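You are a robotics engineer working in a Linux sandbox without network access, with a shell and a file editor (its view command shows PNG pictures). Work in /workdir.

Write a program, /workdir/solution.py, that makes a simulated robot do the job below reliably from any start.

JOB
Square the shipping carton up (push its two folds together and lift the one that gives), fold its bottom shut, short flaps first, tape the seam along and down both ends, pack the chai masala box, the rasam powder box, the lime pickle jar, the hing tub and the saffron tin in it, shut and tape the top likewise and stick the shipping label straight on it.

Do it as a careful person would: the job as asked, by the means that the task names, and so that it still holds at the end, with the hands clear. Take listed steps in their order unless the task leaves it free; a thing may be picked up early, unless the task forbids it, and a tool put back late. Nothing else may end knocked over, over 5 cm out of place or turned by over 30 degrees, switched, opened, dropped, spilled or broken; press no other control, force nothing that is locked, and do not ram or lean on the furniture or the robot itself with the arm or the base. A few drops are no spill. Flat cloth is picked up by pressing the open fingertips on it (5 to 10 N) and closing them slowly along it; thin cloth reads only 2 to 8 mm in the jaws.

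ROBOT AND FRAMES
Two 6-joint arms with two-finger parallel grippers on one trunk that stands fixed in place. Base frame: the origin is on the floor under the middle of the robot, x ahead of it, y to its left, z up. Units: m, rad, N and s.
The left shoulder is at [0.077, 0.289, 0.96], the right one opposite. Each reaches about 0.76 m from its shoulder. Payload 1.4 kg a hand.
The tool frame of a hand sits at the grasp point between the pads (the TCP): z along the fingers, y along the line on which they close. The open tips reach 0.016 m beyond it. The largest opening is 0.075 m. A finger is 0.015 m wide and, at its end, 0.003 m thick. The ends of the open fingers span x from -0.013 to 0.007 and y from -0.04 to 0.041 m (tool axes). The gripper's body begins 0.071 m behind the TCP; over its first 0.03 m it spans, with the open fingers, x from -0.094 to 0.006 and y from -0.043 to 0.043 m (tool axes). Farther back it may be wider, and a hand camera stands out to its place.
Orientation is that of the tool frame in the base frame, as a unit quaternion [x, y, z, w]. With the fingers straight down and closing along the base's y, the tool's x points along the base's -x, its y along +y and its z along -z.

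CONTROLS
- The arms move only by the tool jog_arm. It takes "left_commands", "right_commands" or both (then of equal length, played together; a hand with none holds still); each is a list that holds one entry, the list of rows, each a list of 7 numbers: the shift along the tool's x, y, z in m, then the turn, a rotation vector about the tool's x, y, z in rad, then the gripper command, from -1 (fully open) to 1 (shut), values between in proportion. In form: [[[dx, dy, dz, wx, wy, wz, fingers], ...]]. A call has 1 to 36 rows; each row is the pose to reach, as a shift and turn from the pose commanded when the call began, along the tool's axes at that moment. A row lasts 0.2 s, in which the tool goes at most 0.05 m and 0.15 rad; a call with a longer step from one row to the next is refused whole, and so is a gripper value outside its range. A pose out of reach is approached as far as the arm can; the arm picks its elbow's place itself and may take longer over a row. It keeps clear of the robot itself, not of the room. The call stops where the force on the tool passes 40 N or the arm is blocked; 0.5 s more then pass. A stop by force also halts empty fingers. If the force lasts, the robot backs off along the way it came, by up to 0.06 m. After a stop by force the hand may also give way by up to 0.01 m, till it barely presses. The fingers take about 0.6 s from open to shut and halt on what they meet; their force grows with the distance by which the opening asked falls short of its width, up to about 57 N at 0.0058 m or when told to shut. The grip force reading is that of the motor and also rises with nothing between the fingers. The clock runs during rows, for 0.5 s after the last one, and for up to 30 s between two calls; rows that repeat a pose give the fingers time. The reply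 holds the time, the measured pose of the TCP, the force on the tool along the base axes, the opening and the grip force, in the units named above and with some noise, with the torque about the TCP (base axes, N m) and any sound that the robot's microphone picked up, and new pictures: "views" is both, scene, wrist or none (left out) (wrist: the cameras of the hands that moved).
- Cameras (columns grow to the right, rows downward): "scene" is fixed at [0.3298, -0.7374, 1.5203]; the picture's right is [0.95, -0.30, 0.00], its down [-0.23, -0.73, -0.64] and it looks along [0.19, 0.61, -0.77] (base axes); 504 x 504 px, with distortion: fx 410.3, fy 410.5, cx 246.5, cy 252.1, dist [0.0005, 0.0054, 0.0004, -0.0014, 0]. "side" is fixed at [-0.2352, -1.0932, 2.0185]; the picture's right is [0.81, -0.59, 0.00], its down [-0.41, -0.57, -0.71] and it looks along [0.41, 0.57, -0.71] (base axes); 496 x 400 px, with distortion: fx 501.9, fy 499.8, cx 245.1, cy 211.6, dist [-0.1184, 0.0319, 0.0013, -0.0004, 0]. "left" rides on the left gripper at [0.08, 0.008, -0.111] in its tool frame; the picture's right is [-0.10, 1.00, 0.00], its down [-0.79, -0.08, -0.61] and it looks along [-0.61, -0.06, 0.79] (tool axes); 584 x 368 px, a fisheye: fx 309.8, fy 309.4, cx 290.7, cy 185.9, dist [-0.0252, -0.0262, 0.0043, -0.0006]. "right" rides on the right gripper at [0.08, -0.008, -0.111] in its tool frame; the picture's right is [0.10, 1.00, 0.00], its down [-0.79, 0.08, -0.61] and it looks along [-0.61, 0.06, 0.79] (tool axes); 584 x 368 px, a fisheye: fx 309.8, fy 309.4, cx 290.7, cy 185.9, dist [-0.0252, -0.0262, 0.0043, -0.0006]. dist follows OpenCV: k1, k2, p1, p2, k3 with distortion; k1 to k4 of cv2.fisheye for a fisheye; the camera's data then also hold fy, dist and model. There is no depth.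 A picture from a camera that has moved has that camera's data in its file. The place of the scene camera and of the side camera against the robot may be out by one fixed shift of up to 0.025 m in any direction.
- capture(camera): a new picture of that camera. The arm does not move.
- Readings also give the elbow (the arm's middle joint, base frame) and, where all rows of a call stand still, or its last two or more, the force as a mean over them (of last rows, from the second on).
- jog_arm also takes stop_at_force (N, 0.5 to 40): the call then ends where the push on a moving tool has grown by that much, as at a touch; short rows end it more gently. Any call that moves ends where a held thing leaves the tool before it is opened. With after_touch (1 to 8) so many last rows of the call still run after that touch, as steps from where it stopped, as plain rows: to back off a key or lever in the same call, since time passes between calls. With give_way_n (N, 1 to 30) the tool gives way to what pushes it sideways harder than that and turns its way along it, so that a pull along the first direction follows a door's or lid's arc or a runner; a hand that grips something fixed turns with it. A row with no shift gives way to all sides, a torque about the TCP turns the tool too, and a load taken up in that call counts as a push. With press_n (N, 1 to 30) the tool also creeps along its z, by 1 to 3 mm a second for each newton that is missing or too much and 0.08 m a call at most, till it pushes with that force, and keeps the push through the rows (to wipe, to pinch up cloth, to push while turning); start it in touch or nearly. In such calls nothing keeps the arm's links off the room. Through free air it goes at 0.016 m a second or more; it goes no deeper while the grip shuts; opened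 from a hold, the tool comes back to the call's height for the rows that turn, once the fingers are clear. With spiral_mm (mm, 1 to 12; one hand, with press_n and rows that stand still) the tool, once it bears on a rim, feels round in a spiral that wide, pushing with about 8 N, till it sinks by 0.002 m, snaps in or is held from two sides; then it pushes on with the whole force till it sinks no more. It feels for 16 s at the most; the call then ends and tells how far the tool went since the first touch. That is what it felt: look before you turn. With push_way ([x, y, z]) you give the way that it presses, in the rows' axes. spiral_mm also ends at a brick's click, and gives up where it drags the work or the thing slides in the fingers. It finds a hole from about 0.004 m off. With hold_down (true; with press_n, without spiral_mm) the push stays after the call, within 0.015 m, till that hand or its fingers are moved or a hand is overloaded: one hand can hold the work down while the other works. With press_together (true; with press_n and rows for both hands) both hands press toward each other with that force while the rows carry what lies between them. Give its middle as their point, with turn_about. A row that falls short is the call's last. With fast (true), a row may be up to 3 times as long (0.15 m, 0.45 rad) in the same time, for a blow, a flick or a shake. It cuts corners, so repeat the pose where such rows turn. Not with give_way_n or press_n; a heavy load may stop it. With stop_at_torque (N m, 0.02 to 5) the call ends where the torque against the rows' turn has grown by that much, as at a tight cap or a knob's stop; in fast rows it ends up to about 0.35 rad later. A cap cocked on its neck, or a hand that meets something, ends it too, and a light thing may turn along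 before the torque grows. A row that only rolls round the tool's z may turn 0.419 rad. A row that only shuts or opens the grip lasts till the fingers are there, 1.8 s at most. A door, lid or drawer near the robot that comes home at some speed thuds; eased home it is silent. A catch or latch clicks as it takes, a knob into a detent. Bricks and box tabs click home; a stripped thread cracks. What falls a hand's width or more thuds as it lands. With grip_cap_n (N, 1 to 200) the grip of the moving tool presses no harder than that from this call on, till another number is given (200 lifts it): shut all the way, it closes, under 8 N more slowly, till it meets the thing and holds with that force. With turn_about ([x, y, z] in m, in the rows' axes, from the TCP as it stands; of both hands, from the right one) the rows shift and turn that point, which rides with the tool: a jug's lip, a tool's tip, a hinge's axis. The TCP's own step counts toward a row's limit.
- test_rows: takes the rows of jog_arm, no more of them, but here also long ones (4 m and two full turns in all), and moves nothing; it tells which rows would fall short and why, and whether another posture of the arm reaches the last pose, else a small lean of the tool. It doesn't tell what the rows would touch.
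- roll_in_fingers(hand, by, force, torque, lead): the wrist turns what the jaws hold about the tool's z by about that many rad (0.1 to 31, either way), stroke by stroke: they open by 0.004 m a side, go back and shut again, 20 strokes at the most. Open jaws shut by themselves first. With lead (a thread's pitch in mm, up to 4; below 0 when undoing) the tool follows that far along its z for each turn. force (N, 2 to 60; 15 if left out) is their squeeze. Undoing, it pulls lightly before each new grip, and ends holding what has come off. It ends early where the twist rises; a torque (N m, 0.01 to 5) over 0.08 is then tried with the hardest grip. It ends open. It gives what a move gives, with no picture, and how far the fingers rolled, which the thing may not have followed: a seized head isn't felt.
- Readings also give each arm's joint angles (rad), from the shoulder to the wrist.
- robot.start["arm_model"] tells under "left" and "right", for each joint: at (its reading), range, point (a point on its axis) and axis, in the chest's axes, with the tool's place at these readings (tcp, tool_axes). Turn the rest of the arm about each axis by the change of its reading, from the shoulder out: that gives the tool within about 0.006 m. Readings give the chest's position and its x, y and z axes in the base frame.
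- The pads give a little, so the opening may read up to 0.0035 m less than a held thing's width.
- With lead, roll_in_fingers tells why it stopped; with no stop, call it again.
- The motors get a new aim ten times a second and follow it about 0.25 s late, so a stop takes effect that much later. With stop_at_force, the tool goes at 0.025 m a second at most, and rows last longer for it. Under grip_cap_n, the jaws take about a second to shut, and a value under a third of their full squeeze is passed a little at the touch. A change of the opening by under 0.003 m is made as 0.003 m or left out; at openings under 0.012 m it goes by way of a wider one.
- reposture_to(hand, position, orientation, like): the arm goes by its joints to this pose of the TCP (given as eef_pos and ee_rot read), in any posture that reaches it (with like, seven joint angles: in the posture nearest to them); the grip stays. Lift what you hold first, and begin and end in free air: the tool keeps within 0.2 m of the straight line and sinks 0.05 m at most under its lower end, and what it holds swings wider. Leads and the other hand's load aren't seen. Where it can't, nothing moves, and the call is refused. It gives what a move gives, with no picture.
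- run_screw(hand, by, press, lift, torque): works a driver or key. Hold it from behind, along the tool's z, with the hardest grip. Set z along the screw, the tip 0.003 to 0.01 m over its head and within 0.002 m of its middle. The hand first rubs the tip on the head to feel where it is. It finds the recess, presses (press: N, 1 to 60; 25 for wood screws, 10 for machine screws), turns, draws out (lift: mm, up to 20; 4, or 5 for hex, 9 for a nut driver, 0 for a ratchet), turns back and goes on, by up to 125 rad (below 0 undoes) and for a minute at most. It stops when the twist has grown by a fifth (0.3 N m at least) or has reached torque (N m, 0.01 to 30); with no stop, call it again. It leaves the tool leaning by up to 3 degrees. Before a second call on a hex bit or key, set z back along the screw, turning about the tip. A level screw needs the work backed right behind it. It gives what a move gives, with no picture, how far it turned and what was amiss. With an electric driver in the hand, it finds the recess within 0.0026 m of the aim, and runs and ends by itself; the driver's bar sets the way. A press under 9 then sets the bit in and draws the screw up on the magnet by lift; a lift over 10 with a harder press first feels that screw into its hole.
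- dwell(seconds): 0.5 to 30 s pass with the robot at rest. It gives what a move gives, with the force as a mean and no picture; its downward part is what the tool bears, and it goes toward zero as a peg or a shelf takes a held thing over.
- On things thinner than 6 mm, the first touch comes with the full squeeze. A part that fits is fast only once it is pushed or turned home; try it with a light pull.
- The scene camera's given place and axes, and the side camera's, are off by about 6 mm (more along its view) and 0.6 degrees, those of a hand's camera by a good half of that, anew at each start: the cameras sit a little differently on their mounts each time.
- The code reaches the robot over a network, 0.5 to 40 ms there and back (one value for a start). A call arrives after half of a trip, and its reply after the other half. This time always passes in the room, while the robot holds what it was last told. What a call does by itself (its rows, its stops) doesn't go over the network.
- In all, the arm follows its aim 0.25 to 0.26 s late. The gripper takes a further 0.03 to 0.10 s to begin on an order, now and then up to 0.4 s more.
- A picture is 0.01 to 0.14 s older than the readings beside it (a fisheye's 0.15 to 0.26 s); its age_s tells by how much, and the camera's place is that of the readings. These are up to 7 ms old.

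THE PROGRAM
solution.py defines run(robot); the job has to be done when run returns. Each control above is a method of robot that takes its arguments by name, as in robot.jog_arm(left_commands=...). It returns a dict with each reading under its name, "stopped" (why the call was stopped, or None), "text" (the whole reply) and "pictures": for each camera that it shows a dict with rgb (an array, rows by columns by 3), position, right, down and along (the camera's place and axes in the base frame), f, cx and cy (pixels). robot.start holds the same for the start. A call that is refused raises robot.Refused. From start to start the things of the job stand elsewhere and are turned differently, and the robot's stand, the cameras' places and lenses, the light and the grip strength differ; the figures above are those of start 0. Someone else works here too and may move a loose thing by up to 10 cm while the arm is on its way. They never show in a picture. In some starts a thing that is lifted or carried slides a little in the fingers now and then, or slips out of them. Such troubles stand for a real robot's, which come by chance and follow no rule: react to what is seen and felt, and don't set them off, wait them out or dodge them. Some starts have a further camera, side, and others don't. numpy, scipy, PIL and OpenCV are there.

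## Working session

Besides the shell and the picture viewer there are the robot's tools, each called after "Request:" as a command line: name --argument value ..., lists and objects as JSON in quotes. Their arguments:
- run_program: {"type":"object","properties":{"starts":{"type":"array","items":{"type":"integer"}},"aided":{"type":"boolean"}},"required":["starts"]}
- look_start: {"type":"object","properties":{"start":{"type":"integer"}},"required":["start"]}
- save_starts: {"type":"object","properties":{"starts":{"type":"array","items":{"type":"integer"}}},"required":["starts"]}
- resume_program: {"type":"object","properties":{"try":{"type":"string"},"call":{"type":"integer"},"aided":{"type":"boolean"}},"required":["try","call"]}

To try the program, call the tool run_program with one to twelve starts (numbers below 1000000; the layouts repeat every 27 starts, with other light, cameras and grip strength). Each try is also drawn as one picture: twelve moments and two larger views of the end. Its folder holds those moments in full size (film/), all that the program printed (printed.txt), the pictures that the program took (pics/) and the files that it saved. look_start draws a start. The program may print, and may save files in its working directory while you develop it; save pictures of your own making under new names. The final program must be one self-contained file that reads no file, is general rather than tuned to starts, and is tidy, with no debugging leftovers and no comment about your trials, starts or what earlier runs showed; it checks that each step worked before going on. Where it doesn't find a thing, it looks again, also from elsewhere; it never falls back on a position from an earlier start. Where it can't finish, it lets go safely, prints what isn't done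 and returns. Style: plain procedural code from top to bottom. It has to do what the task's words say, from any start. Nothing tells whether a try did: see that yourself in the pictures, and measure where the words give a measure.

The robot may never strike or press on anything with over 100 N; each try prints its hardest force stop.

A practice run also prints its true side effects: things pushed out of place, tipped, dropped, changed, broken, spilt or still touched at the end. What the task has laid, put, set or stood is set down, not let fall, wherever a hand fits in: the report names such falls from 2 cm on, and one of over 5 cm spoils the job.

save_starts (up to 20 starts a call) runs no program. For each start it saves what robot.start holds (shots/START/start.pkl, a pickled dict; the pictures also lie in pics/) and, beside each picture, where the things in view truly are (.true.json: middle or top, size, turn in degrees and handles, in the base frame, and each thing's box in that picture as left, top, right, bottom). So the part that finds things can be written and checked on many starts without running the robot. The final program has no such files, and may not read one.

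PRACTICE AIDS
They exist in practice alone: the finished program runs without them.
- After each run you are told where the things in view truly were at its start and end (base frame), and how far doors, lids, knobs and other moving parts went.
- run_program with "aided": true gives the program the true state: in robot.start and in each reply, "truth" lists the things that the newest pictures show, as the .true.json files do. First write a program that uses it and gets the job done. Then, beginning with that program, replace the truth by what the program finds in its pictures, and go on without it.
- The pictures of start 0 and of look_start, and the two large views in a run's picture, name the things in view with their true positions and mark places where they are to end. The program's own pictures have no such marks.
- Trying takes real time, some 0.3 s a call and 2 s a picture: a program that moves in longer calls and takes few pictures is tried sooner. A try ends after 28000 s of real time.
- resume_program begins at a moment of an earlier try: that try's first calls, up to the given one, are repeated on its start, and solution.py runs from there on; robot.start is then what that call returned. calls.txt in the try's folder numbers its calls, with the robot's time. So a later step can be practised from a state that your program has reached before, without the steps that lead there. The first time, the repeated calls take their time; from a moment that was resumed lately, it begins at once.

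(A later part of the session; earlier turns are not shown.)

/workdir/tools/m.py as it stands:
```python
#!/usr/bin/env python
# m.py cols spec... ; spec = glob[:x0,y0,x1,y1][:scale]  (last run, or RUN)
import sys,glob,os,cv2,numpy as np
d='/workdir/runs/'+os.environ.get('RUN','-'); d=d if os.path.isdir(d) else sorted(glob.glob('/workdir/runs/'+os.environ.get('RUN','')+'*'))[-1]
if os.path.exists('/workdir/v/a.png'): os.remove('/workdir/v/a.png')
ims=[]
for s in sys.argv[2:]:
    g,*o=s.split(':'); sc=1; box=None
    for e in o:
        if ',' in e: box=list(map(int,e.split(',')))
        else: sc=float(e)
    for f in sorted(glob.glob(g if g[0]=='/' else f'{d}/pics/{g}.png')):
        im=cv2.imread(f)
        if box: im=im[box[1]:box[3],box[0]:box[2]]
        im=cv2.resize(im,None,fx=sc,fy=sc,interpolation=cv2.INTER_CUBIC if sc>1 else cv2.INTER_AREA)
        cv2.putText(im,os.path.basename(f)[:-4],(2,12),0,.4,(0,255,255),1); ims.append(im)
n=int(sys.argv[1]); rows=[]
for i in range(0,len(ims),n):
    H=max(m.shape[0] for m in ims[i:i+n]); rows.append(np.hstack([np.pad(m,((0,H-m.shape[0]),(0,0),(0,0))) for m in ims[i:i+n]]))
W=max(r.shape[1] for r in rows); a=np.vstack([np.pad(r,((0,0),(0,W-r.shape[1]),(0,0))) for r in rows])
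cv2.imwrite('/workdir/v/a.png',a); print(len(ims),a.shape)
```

Request:
resume_program --try "105_start43" --call 183 --aided true

```text
start 43: the program ran to its end; ended at 359 s after 8 calls; force stops 0; side effects: none; picture: runs/106_start43/film.png
truly, at the start (base frame, m): shipping carton middle [0.395, -0.131, 0.742], turned -94.0 degrees; chai masala box middle [0.545, 0.207, 0.777], turned -155.0 degrees; shipping carton inside top [0.351, -0.128, 0.828], turned -94.0 degrees; rasam powder box middle [0.287, 0.25, 0.777], turned 90.0 degrees; lime pickle jar middle [0.268, 0.074, 0.775], turned 79.0 degrees; hing tub middle [0.357, 0.19, 0.771], turned -21.0 degrees; saffron tin middle [0.411, 0.117, 0.758], turned -74.0 degrees; shipping label middle [0.553, 0.09, 0.815], turned -90.0 degrees; shipping carton left bottom flap middle [0.308, -0.09, 0.749], turned to 0.0 degrees (shut 90.0, open 0.0); shipping carton front bottom flap middle [0.302, -0.125, 0.742], turned to 0.0 degrees (shut 90.0, open 0.0); shipping carton left wall middle [0.398, -0.096, 0.749], turned to 2.0 degrees (shut 90.0, open 0.0); shipping carton left top flap middle [0.487, -0.101, 0.749], turned to 0.0 degrees (shut 90.0, open 0.0); shipping carton back bottom flap middle [0.291, -0.294, 0.752], turned to 0.0 degrees (shut 90.0, open 0.0); shipping carton front top flap middle [0.489, -0.136, 0.742], turned to 0.0 degrees (shut 90.0, open 0.0); shipping carton back wall middle [0.385, -0.3, 0.752], turned to 178.0 degrees (shut 90.0, open 0.0); shipping carton right bottom flap middle [0.293, -0.33, 0.745], turned to -0.0 degrees (shut 90.0, open 0.0)
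truly, at the end (base frame, m): shipping carton middle [0.377, -0.202, 0.876], turned -42.0 degrees; chai masala box middle [0.545, 0.207, 0.777], turned -155.0 degrees; shipping carton inside top [0.435, -0.137, 0.921], turned -42.0 degrees; rasam powder box middle [0.287, 0.25, 0.777], turned 90.0 degrees; lime pickle jar middle [0.268, 0.074, 0.775], turned 79.0 degrees; hing tub middle [0.357, 0.19, 0.771], turned -21.0 degrees; saffron tin middle [0.411, 0.117, 0.758], turned -74.0 degrees; shipping label middle [0.553, 0.09, 0.815], turned -90.0 degrees; red tape gun middle [0.37, -0.091, 1.015], turned 133.0 degrees; shipping carton left wall middle [0.346, -0.057, 0.876], turned to 88.7 degrees (shut 90.0, open 0.0); shipping carton left bottom flap middle [0.378, -0.086, 0.923], turned to 90.0 degrees (shut 90.0, open 0.0); shipping carton front bottom flap middle [0.406, -0.17, 0.927], turned to 90.3 degrees (shut 90.0, open 0.0); shipping carton front top flap middle [0.377, -0.202, 0.783], turned to -0.3 degrees (shut 90.0, open 0.0); shipping carton back bottom flap middle [0.467, -0.107, 0.927], turned to 90.3 degrees (shut 90.0, open 0.0); shipping carton left top flap middle [0.346, -0.056, 0.787], turned to -0.2 degrees (shut 90.0, open 0.0); shipping carton right bottom flap middle [0.495, -0.191, 0.923], turned to 90.0 degrees (shut 90.0, open 0.0)
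truly, parts that move: shipping carton left bottom flap turns from 90 (shut) to 0 (open) degrees: 0 at the start, 0 to 90 on the way, 90 at the end; shipping carton front bottom flap turns from 90 (shut) to 0 (open) degrees: 0 at the start, 0 to 90.3 on the way, 90.3 at the end; shipping carton left wall turns from 90 (shut) to 0 (open) degrees: 2 at the start, 2 to 88.7 on the way, 88.7 at the end; shipping carton left top flap turns from 90 (shut) to 0 (open) degrees: 0 at the start, -0.2 to 0 on the way, -0.2 at the end; shipping carton back bottom flap turns from 90 (shut) to 0 (open) degrees: 0 at the start, 0 to 90.3 on the way, 90.3 at the end; shipping carton front top flap turns from 90 (shut) to 0 (open) degrees: 0 at the start, -1.1 to 0 on the way, -0.3 at the end; shipping carton back wall turns from 90 (shut) to 0 (open) degrees: 178 at the start, 91.3 to 178 on the way, 91.3 at the end; shipping carton right bottom flap turns from 90 (shut) to 0 (open) degrees: -0 at the start, -0 to 90 on the way, 90 at the end
```

```bash
cd /workdir; cat /tmp/cnt; cat runs/106_start43/log.txt | cut -c1-200
```

```text
1[185 352s]    >> heard: rip
[187 356s]    >> heard: snap, rip, snap
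[191 358s]    DROP 0 ([0.37, -0.091, 1.015], 133.0, 90)
```

```bash
cd /workdir; ls runs/106_start43/pics | tail -6; RUN=106_start43 tools/m.py 3 '*'
```

```text
227_right.json
227_right.png
228_scene.json
228_scene.png
229_side.json
229_side.png
4 (904, 1584, 3)
```

View /workdir/v/a.png

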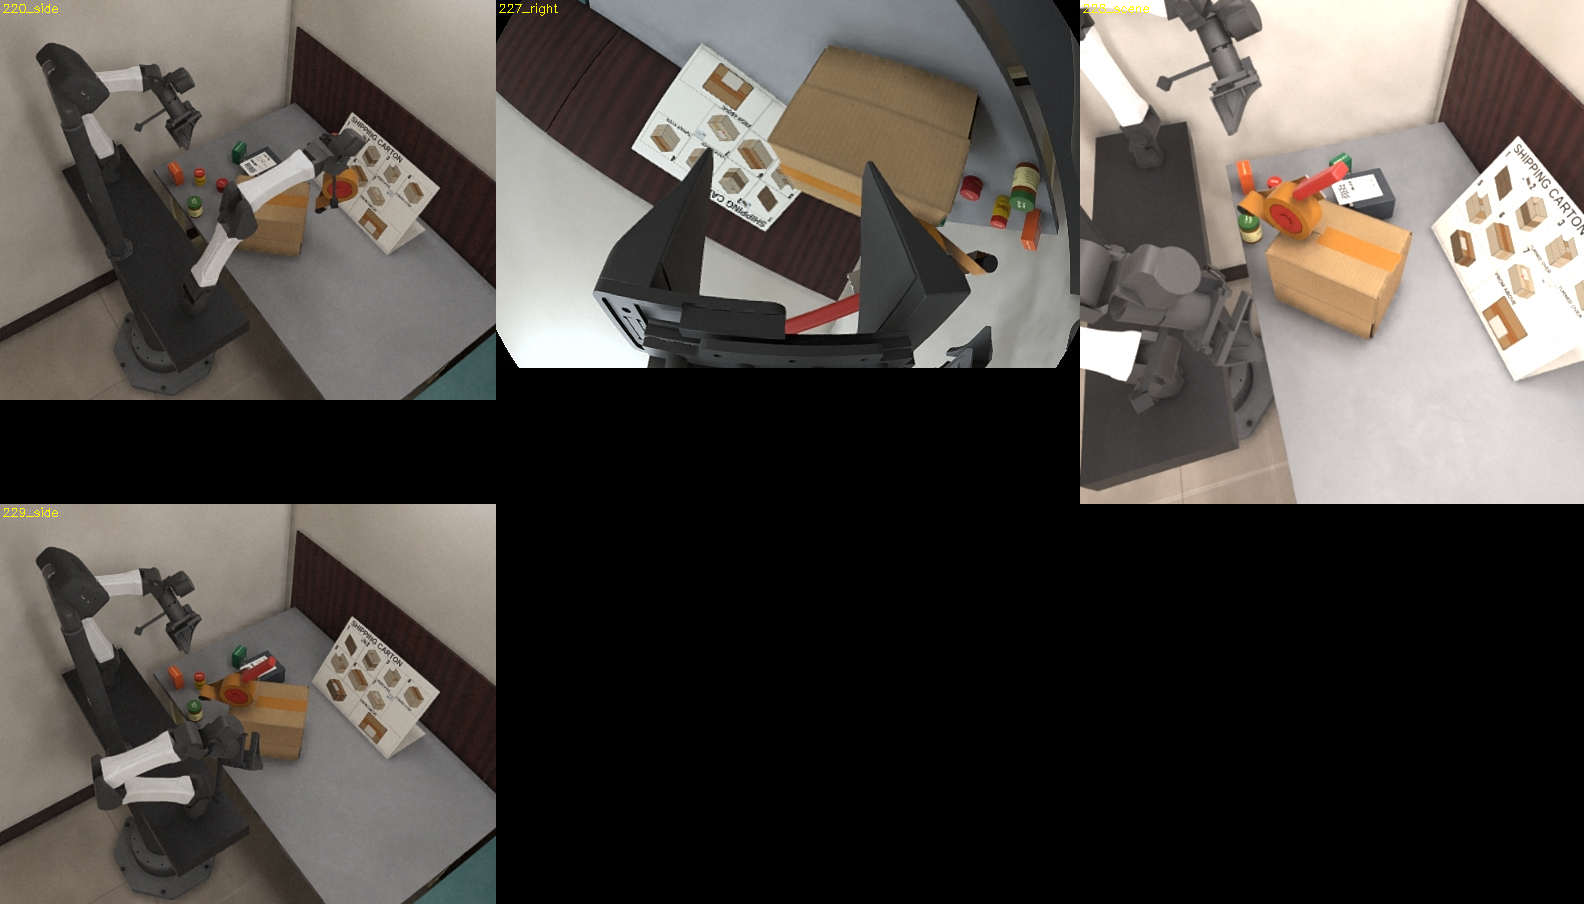

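Request:
resume_program --try "105_start43" --call 183 --aided true

```text
start 43: the program ran to its end; ended at 357 s after 8 calls; force stops 0; side effects: none; picture: runs/107_start43/film.png
truly, at the start (base frame, m): shipping carton middle [0.395, -0.131, 0.742], turned -94.0 degrees; chai masala box middle [0.545, 0.207, 0.777], turned -155.0 degrees; shipping carton inside top [0.351, -0.128, 0.828], turned -94.0 degrees; rasam powder box middle [0.287, 0.25, 0.777], turned 90.0 degrees; lime pickle jar middle [0.268, 0.074, 0.775], turned 79.0 degrees; hing tub middle [0.357, 0.19, 0.771], turned -21.0 degrees; saffron tin middle [0.411, 0.117, 0.758], turned -74.0 degrees; shipping label middle [0.553, 0.09, 0.815], turned -90.0 degrees; shipping carton left bottom flap middle [0.308, -0.09, 0.749], turned to 0.0 degrees (shut 90.0, open 0.0); shipping carton front bottom flap middle [0.302, -0.125, 0.742], turned to 0.0 degrees (shut 90.0, open 0.0); shipping carton left wall middle [0.398, -0.096, 0.749], turned to 2.0 degrees (shut 90.0, open 0.0); shipping carton left top flap middle [0.487, -0.101, 0.749], turned to 0.0 degrees (shut 90.0, open 0.0); shipping carton back bottom flap middle [0.291, -0.294, 0.752], turned to 0.0 degrees (shut 90.0, open 0.0); shipping carton front top flap middle [0.489, -0.136, 0.742], turned to 0.0 degrees (shut 90.0, open 0.0); shipping carton back wall middle [0.385, -0.3, 0.752], turned to 178.0 degrees (shut 90.0, open 0.0); shipping carton right bottom flap middle [0.293, -0.33, 0.745], turned to -0.0 degrees (shut 90.0, open 0.0)
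truly, at the end (base frame, m): shipping carton middle [0.326, -0.157, 0.876], turned -48.0 degrees; chai masala box middle [0.545, 0.207, 0.777], turned -155.0 degrees; shipping carton inside top [0.39, -0.099, 0.921], turned -48.0 degrees; rasam powder box middle [0.287, 0.25, 0.777], turned 90.0 degrees; lime pickle jar middle [0.268, 0.074, 0.775], turned 79.0 degrees; hing tub middle [0.357, 0.19, 0.771], turned -21.0 degrees; saffron tin middle [0.411, 0.117, 0.758], turned -74.0 degrees; shipping label middle [0.553, 0.09, 0.815], turned -90.0 degrees; shipping carton left bottom flap middle [0.338, -0.043, 0.923], turned to 89.9 degrees (shut 90.0, open 0.0); shipping carton left wall middle [0.309, -0.01, 0.876], turned to 88.7 degrees (shut 90.0, open 0.0); shipping carton front bottom flap middle [0.358, -0.128, 0.927], turned to 90.2 degrees (shut 90.0, open 0.0); shipping carton back bottom flap middle [0.425, -0.072, 0.927], turned to 90.2 degrees (shut 90.0, open 0.0); shipping carton left top flap middle [0.309, -0.01, 0.787], turned to -0.1 degrees (shut 90.0, open 0.0); shipping carton back wall middle [0.457, -0.043, 0.876], turned to 91.3 degrees (shut 90.0, open 0.0); shipping carton right bottom flap middle [0.445, -0.158, 0.923], turned to 89.9 degrees (shut 90.0, open 0.0); shipping carton front top flap middle [0.326, -0.158, 0.783], turned to -0.4 degrees (shut 90.0, open 0.0)
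truly, parts that move: shipping carton left bottom flap turns from 90 (shut) to 0 (open) degrees: 0 at the start, 0 to 89.9 on the way, 89.9 at the end; shipping carton front bottom flap turns from 90 (shut) to 0 (open) degrees: 0 at the start, 0 to 90.2 on the way, 90.2 at the end; shipping carton left wall turns from 90 (shut) to 0 (open) degrees: 2 at the start, 2 to 88.7 on the way, 88.7 at the end; shipping carton left top flap turns from 90 (shut) to 0 (open) degrees: 0 at the start, -0.2 to 0 on the way, -0.1 at the end; shipping carton back bottom flap turns from 90 (shut) to 0 (open) degrees: 0 at the start, 0 to 90.2 on the way, 90.2 at the end; shipping carton front top flap turns from 90 (shut) to 0 (open) degrees: 0 at the start, -0.4 to 0 on the way, -0.4 at the end; shipping carton back wall turns from 90 (shut) to 0 (open) degrees: 178 at the start, 91.3 to 178 on the way, 91.3 at the end; shipping carton right bottom flap turns from 90 (shut) to 0 (open) degrees: -0 at the start, -0 to 89.9 on the way, 89.9 at the end
```

Request:
resume_program --try "105_start43" --call 183 --aided true

```text
start 43: the program ran to its end; ended at 360 s after 8 calls; force stops 0; side effects: none; picture: runs/108_start43/film.png
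truly, at the start (base frame, m): shipping carton middle [0.395, -0.131, 0.742], turned -94.0 degrees; chai masala box middle [0.545, 0.207, 0.777], turned -155.0 degrees; shipping carton inside top [0.351, -0.128, 0.828], turned -94.0 degrees; rasam powder box middle [0.287, 0.25, 0.777], turned 90.0 degrees; lime pickle jar middle [0.268, 0.074, 0.775], turned 79.0 degrees; hing tub middle [0.357, 0.19, 0.771], turned -21.0 degrees; saffron tin middle [0.411, 0.117, 0.758], turned -74.0 degrees; shipping label middle [0.553, 0.09, 0.815], turned -90.0 degrees; shipping carton left bottom flap middle [0.308, -0.09, 0.749], turned to 0.0 degrees (shut 90.0, open 0.0); shipping carton front bottom flap middle [0.302, -0.125, 0.742], turned to 0.0 degrees (shut 90.0, open 0.0); shipping carton left wall middle [0.398, -0.096, 0.749], turned to 2.0 degrees (shut 90.0, open 0.0); shipping carton left top flap middle [0.487, -0.101, 0.749], turned to 0.0 degrees (shut 90.0, open 0.0); shipping carton back bottom flap middle [0.291, -0.294, 0.752], turned to 0.0 degrees (shut 90.0, open 0.0); shipping carton front top flap middle [0.489, -0.136, 0.742], turned to 0.0 degrees (shut 90.0, open 0.0); shipping carton back wall middle [0.385, -0.3, 0.752], turned to 178.0 degrees (shut 90.0, open 0.0); shipping carton right bottom flap middle [0.293, -0.33, 0.745], turned to -0.0 degrees (shut 90.0, open 0.0)
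truly, at the end (base frame, m): shipping carton middle [0.379, -0.203, 0.876], turned -42.0 degrees; chai masala box middle [0.545, 0.207, 0.777], turned -155.0 degrees; shipping carton inside top [0.437, -0.138, 0.921], turned -42.0 degrees; rasam powder box middle [0.287, 0.25, 0.777], turned 90.0 degrees; lime pickle jar middle [0.268, 0.074, 0.775], turned 79.0 degrees; hing tub middle [0.357, 0.19, 0.771], turned -21.0 degrees; saffron tin middle [0.411, 0.117, 0.758], turned -74.0 degrees; shipping label middle [0.553, 0.09, 0.815], turned -90.0 degrees; shipping carton left wall middle [0.349, -0.058, 0.876], turned to 88.7 degrees (shut 90.0, open 0.0); shipping carton left bottom flap middle [0.38, -0.087, 0.923], turned to 90.0 degrees (shut 90.0, open 0.0); shipping carton front bottom flap middle [0.408, -0.171, 0.927], turned to 90.1 degrees (shut 90.0, open 0.0); shipping carton front top flap middle [0.379, -0.203, 0.783], turned to -0.2 degrees (shut 90.0, open 0.0); shipping carton left top flap middle [0.349, -0.057, 0.787], turned to -0.2 degrees (shut 90.0, open 0.0); shipping carton back bottom flap middle [0.47, -0.108, 0.927], turned to 90.3 degrees (shut 90.0, open 0.0); red tape gun middle [0.476, -0.182, 0.968], turned 22.0 degrees; shipping carton right bottom flap middle [0.498, -0.192, 0.923], turned to 90.0 degrees (shut 90.0, open 0.0)
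truly, parts that move: shipping carton left bottom flap turns from 90 (shut) to 0 (open) degrees: 0 at the start, 0 to 90 on the way, 90 at the end; shipping carton front bottom flap turns from 90 (shut) to 0 (open) degrees: 0 at the start, 0 to 90.2 on the way, 90.1 at the end; shipping carton left wall turns from 90 (shut) to 0 (open) degrees: 2 at the start, 2 to 88.7 on the way, 88.7 at the end; shipping carton left top flap turns from 90 (shut) to 0 (open) degrees: 0 at the start, -0.2 to 0 on the way, -0.2 at the end; shipping carton back bottom flap turns from 90 (shut) to 0 (open) degrees: 0 at the start, 0 to 90.3 on the way, 90.3 at the end; shipping carton front top flap turns from 90 (shut) to 0 (open) degrees: 0 at the start, -0.2 to 0 on the way, -0.2 at the end; shipping carton back wall turns from 90 (shut) to 0 (open) degrees: 178 at the start, 91.3 to 178 on the way, 91.3 at the end; shipping carton right bottom flap turns from 90 (shut) to 0 (open) degrees: -0 at the start, -0 to 90 on the way, 90 at the end
```

Request:
resume_program --try "105_start43" --call 183 --aided true

```text
start 43: the program ran to its end; ended at 360 s after 8 calls; force stops 0; side effects: none; picture: runs/109_start43/film.png
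truly, at the start (base frame, m): shipping carton middle [0.395, -0.131, 0.742], turned -94.0 degrees; chai masala box middle [0.545, 0.207, 0.777], turned -155.0 degrees; shipping carton inside top [0.351, -0.128, 0.828], turned -94.0 degrees; rasam powder box middle [0.287, 0.25, 0.777], turned 90.0 degrees; lime pickle jar middle [0.268, 0.074, 0.775], turned 79.0 degrees; hing tub middle [0.357, 0.19, 0.771], turned -21.0 degrees; saffron tin middle [0.411, 0.117, 0.758], turned -74.0 degrees; shipping label middle [0.553, 0.09, 0.815], turned -90.0 degrees; shipping carton left bottom flap middle [0.308, -0.09, 0.749], turned to 0.0 degrees (shut 90.0, open 0.0); shipping carton front bottom flap middle [0.302, -0.125, 0.742], turned to 0.0 degrees (shut 90.0, open 0.0); shipping carton left wall middle [0.398, -0.096, 0.749], turned to 2.0 degrees (shut 90.0, open 0.0); shipping carton left top flap middle [0.487, -0.101, 0.749], turned to 0.0 degrees (shut 90.0, open 0.0); shipping carton back bottom flap middle [0.291, -0.294, 0.752], turned to 0.0 degrees (shut 90.0, open 0.0); shipping carton front top flap middle [0.489, -0.136, 0.742], turned to 0.0 degrees (shut 90.0, open 0.0); shipping carton back wall middle [0.385, -0.3, 0.752], turned to 178.0 degrees (shut 90.0, open 0.0); shipping carton right bottom flap middle [0.293, -0.33, 0.745], turned to -0.0 degrees (shut 90.0, open 0.0)
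truly, at the end (base frame, m): shipping carton middle [0.379, -0.203, 0.876], turned -42.0 degrees; chai masala box middle [0.545, 0.207, 0.777], turned -155.0 degrees; shipping carton inside top [0.437, -0.139, 0.921], turned -42.0 degrees; rasam powder box middle [0.287, 0.25, 0.777], turned 90.0 degrees; lime pickle jar middle [0.268, 0.074, 0.775], turned 79.0 degrees; hing tub middle [0.357, 0.19, 0.771], turned -21.0 degrees; saffron tin middle [0.411, 0.117, 0.758], turned -74.0 degrees; shipping label middle [0.553, 0.09, 0.815], turned -90.0 degrees; shipping carton left wall middle [0.348, -0.058, 0.876], turned to 88.7 degrees (shut 90.0, open 0.0); shipping carton left bottom flap middle [0.38, -0.088, 0.923], turned to 89.9 degrees (shut 90.0, open 0.0); shipping carton front bottom flap middle [0.408, -0.171, 0.927], turned to 90.2 degrees (shut 90.0, open 0.0); shipping carton front top flap middle [0.379, -0.204, 0.783], turned to -0.4 degrees (shut 90.0, open 0.0); shipping carton left top flap middle [0.348, -0.058, 0.787], turned to -0.2 degrees (shut 90.0, open 0.0); shipping carton back bottom flap middle [0.469, -0.109, 0.927], turned to 90.2 degrees (shut 90.0, open 0.0); shipping carton right bottom flap middle [0.498, -0.192, 0.923], turned to 89.9 degrees (shut 90.0, open 0.0); shipping carton back wall middle [0.498, -0.077, 0.876], turned to 91.3 degrees (shut 90.0, open 0.0)
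truly, parts that move: shipping carton left bottom flap turns from 90 (shut) to 0 (open) degrees: 0 at the start, 0 to 89.9 on the way, 89.9 at the end; shipping carton front bottom flap turns from 90 (shut) to 0 (open) degrees: 0 at the start, 0 to 90.2 on the way, 90.2 at the end; shipping carton left wall turns from 90 (shut) to 0 (open) degrees: 2 at the start, 2 to 88.7 on the way, 88.7 at the end; shipping carton left top flap turns from 90 (shut) to 0 (open) degrees: 0 at the start, -0.2 to 0 on the way, -0.2 at the end; shipping carton back bottom flap turns from 90 (shut) to 0 (open) degrees: 0 at the start, 0 to 90.2 on the way, 90.2 at the end; shipping carton front top flap turns from 90 (shut) to 0 (open) degrees: 0 at the start, -0.4 to 0 on the way, -0.4 at the end; shipping carton back wall turns from 90 (shut) to 0 (open) degrees: 178 at the start, 91.3 to 178 on the way, 91.3 at the end; shipping carton right bottom flap turns from 90 (shut) to 0 (open) degrees: -0 at the start, -0 to 89.9 on the way, 89.9 at the end
```

Request:
resume_program --try "105_start43" --call 183 --aided true

```text
start 43: the program ran to its end; ended at 357 s after 8 calls; force stops 0; side effects: none; picture: runs/110_start43/film.png
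truly, at the start (base frame, m): shipping carton middle [0.395, -0.131, 0.742], turned -94.0 degrees; chai masala box middle [0.545, 0.207, 0.777], turned -155.0 degrees; shipping carton inside top [0.351, -0.128, 0.828], turned -94.0 degrees; rasam powder box middle [0.287, 0.25, 0.777], turned 90.0 degrees; lime pickle jar middle [0.268, 0.074, 0.775], turned 79.0 degrees; hing tub middle [0.357, 0.19, 0.771], turned -21.0 degrees; saffron tin middle [0.411, 0.117, 0.758], turned -74.0 degrees; shipping label middle [0.553, 0.09, 0.815], turned -90.0 degrees; shipping carton left bottom flap middle [0.308, -0.09, 0.749], turned to 0.0 degrees (shut 90.0, open 0.0); shipping carton front bottom flap middle [0.302, -0.125, 0.742], turned to 0.0 degrees (shut 90.0, open 0.0); shipping carton left wall middle [0.398, -0.096, 0.749], turned to 2.0 degrees (shut 90.0, open 0.0); shipping carton left top flap middle [0.487, -0.101, 0.749], turned to 0.0 degrees (shut 90.0, open 0.0); shipping carton back bottom flap middle [0.291, -0.294, 0.752], turned to 0.0 degrees (shut 90.0, open 0.0); shipping carton front top flap middle [0.489, -0.136, 0.742], turned to 0.0 degrees (shut 90.0, open 0.0); shipping carton back wall middle [0.385, -0.3, 0.752], turned to 178.0 degrees (shut 90.0, open 0.0); shipping carton right bottom flap middle [0.293, -0.33, 0.745], turned to -0.0 degrees (shut 90.0, open 0.0)
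truly, at the end (base frame, m): shipping carton middle [0.38, -0.203, 0.876], turned -42.0 degrees; chai masala box middle [0.545, 0.207, 0.777], turned -155.0 degrees; shipping carton inside top [0.438, -0.138, 0.921], turned -42.0 degrees; rasam powder box middle [0.287, 0.25, 0.777], turned 90.0 degrees; lime pickle jar middle [0.268, 0.074, 0.775], turned 79.0 degrees; hing tub middle [0.357, 0.19, 0.771], turned -21.0 degrees; saffron tin middle [0.411, 0.117, 0.758], turned -74.0 degrees; shipping label middle [0.553, 0.09, 0.815], turned -90.0 degrees; shipping carton left wall middle [0.348, -0.058, 0.876], turned to 88.7 degrees (shut 90.0, open 0.0); shipping carton left bottom flap middle [0.38, -0.088, 0.923], turned to 89.9 degrees (shut 90.0, open 0.0); shipping carton front bottom flap middle [0.408, -0.171, 0.927], turned to 90.2 degrees (shut 90.0, open 0.0); shipping carton front top flap middle [0.379, -0.203, 0.783], turned to -0.4 degrees (shut 90.0, open 0.0); red tape gun middle [0.415, -0.486, 0.789], turned 80.0 degrees; shipping carton left top flap middle [0.348, -0.058, 0.787], turned to -0.2 degrees (shut 90.0, open 0.0); shipping carton back bottom flap middle [0.47, -0.108, 0.927], turned to 90.2 degrees (shut 90.0, open 0.0); shipping carton right bottom flap middle [0.498, -0.192, 0.923], turned to 89.9 degrees (shut 90.0, open 0.0)
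truly, parts that move: shipping carton left bottom flap turns from 90 (shut) to 0 (open) degrees: 0 at the start, 0 to 89.9 on the way, 89.9 at the end; shipping carton front bottom flap turns from 90 (shut) to 0 (open) degrees: 0 at the start, 0 to 90.2 on the way, 90.2 at the end; shipping carton left wall turns from 90 (shut) to 0 (open) degrees: 2 at the start, 2 to 88.7 on the way, 88.7 at the end; shipping carton left top flap turns from 90 (shut) to 0 (open) degrees: 0 at the start, -0.2 to 0 on the way, -0.2 at the end; shipping carton back bottom flap turns from 90 (shut) to 0 (open) degrees: 0 at the start, 0 to 90.2 on the way, 90.2 at the end; shipping carton front top flap turns from 90 (shut) to 0 (open) degrees: 0 at the start, -0.4 to 0 on the way, -0.4 at the end; shipping carton back wall turns from 90 (shut) to 0 (open) degrees: 178 at the start, 91.3 to 178 on the way, 91.3 at the end; shipping carton right bottom flap turns from 90 (shut) to 0 (open) degrees: -0 at the start, -0 to 89.9 on the way, 89.9 at the end
```

Request:
resume_program --try "105_start43" --call 183 --aided true

```text
start 43: the program ran to its end; ended at 357 s after 8 calls; force stops 0; side effects: none; picture: runs/111_start43/film.png
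truly, at the start (base frame, m): shipping carton middle [0.395, -0.131, 0.742], turned -94.0 degrees; chai masala box middle [0.545, 0.207, 0.777], turned -155.0 degrees; shipping carton inside top [0.351, -0.128, 0.828], turned -94.0 degrees; rasam powder box middle [0.287, 0.25, 0.777], turned 90.0 degrees; lime pickle jar middle [0.268, 0.074, 0.775], turned 79.0 degrees; hing tub middle [0.357, 0.19, 0.771], turned -21.0 degrees; saffron tin middle [0.411, 0.117, 0.758], turned -74.0 degrees; shipping label middle [0.553, 0.09, 0.815], turned -90.0 degrees; shipping carton left bottom flap middle [0.308, -0.09, 0.749], turned to 0.0 degrees (shut 90.0, open 0.0); shipping carton front bottom flap middle [0.302, -0.125, 0.742], turned to 0.0 degrees (shut 90.0, open 0.0); shipping carton left wall middle [0.398, -0.096, 0.749], turned to 2.0 degrees (shut 90.0, open 0.0); shipping carton left top flap middle [0.487, -0.101, 0.749], turned to 0.0 degrees (shut 90.0, open 0.0); shipping carton back bottom flap middle [0.291, -0.294, 0.752], turned to 0.0 degrees (shut 90.0, open 0.0); shipping carton front top flap middle [0.489, -0.136, 0.742], turned to 0.0 degrees (shut 90.0, open 0.0); shipping carton back wall middle [0.385, -0.3, 0.752], turned to 178.0 degrees (shut 90.0, open 0.0); shipping carton right bottom flap middle [0.293, -0.33, 0.745], turned to -0.0 degrees (shut 90.0, open 0.0)
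truly, at the end (base frame, m): shipping carton middle [0.288, -0.121, 0.876], turned -43.0 degrees; chai masala box middle [0.545, 0.207, 0.777], turned -155.0 degrees; shipping carton inside top [0.347, -0.057, 0.921], turned -43.0 degrees; rasam powder box middle [0.287, 0.25, 0.777], turned 90.0 degrees; lime pickle jar middle [0.268, 0.074, 0.775], turned 79.0 degrees; hing tub middle [0.357, 0.19, 0.771], turned -21.0 degrees; saffron tin middle [0.411, 0.117, 0.758], turned -74.0 degrees; shipping label middle [0.553, 0.09, 0.815], turned -90.0 degrees; shipping carton left bottom flap middle [0.29, -0.005, 0.923], turned to 89.9 degrees (shut 90.0, open 0.0); shipping carton left wall middle [0.259, 0.025, 0.876], turned to 88.7 degrees (shut 90.0, open 0.0); shipping carton back bottom flap middle [0.38, -0.028, 0.927], turned to 90.2 degrees (shut 90.0, open 0.0); shipping carton back wall middle [0.409, 0.004, 0.876], turned to 91.3 degrees (shut 90.0, open 0.0); shipping carton front bottom flap middle [0.317, -0.089, 0.927], turned to 90.2 degrees (shut 90.0, open 0.0); shipping carton left top flap middle [0.259, 0.025, 0.787], turned to -0.2 degrees (shut 90.0, open 0.0); shipping carton right bottom flap middle [0.407, -0.111, 0.923], turned to 89.9 degrees (shut 90.0, open 0.0); shipping carton back top flap middle [0.408, 0.003, 0.783], turned to 1.0 degrees (shut 90.0, open 0.0)
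truly, parts that move: shipping carton left bottom flap turns from 90 (shut) to 0 (open) degrees: 0 at the start, 0 to 89.9 on the way, 89.9 at the end; shipping carton front bottom flap turns from 90 (shut) to 0 (open) degrees: 0 at the start, 0 to 90.2 on the way, 90.2 at the end; shipping carton left wall turns from 90 (shut) to 0 (open) degrees: 2 at the start, 2 to 88.7 on the way, 88.7 at the end; shipping carton left top flap turns from 90 (shut) to 0 (open) degrees: 0 at the start, -0.2 to 0 on the way, -0.2 at the end; shipping carton back bottom flap turns from 90 (shut) to 0 (open) degrees: 0 at the start, 0 to 90.2 on the way, 90.2 at the end; shipping carton front top flap turns from 90 (shut) to 0 (open) degrees: 0 at the start, 0 to 0 on the way, 0 at the end; shipping carton back wall turns from 90 (shut) to 0 (open) degrees: 178 at the start, 91.3 to 178 on the way, 91.3 at the end; shipping carton right bottom flap turns from 90 (shut) to 0 (open) degrees: -0 at the start, -0 to 89.9 on the way, 89.9 at the end
```

```bash
cd /workdir; cat /tmp/cnt; grep -h DROP runs/10[7-9]_start43/log.txt runs/11?_start43/log.txt; python3 - <<'EOF'
import cv2,glob,numpy as np
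ims=[cv2.imread(sorted(glob.glob(f'/workdir/runs/{n}_start43/pics/*_scene.png'))[-1]) for n in range(107,112)]
ims.append(cv2.imread(sorted(glob.glob('/workdir/runs/105_start43/pics/*_scene.png'))[-1]))
cv2.imwrite('/workdir/v/a.png',np.vstack([np.hstack(ims[:3]),np.hstack(ims[3:])]))
EOF
```

```text
6[191 357s]    DROP 1 None
[191 360s]    DROP 2 ([0.476, -0.182, 0.968], 22.0, 90)
[191 360s]    DROP 3 None
[191 357s]    DROP 4 ([0.415, -0.486, 0.789], 80.0, 90)
[191 357s]    DROP 5 None
```

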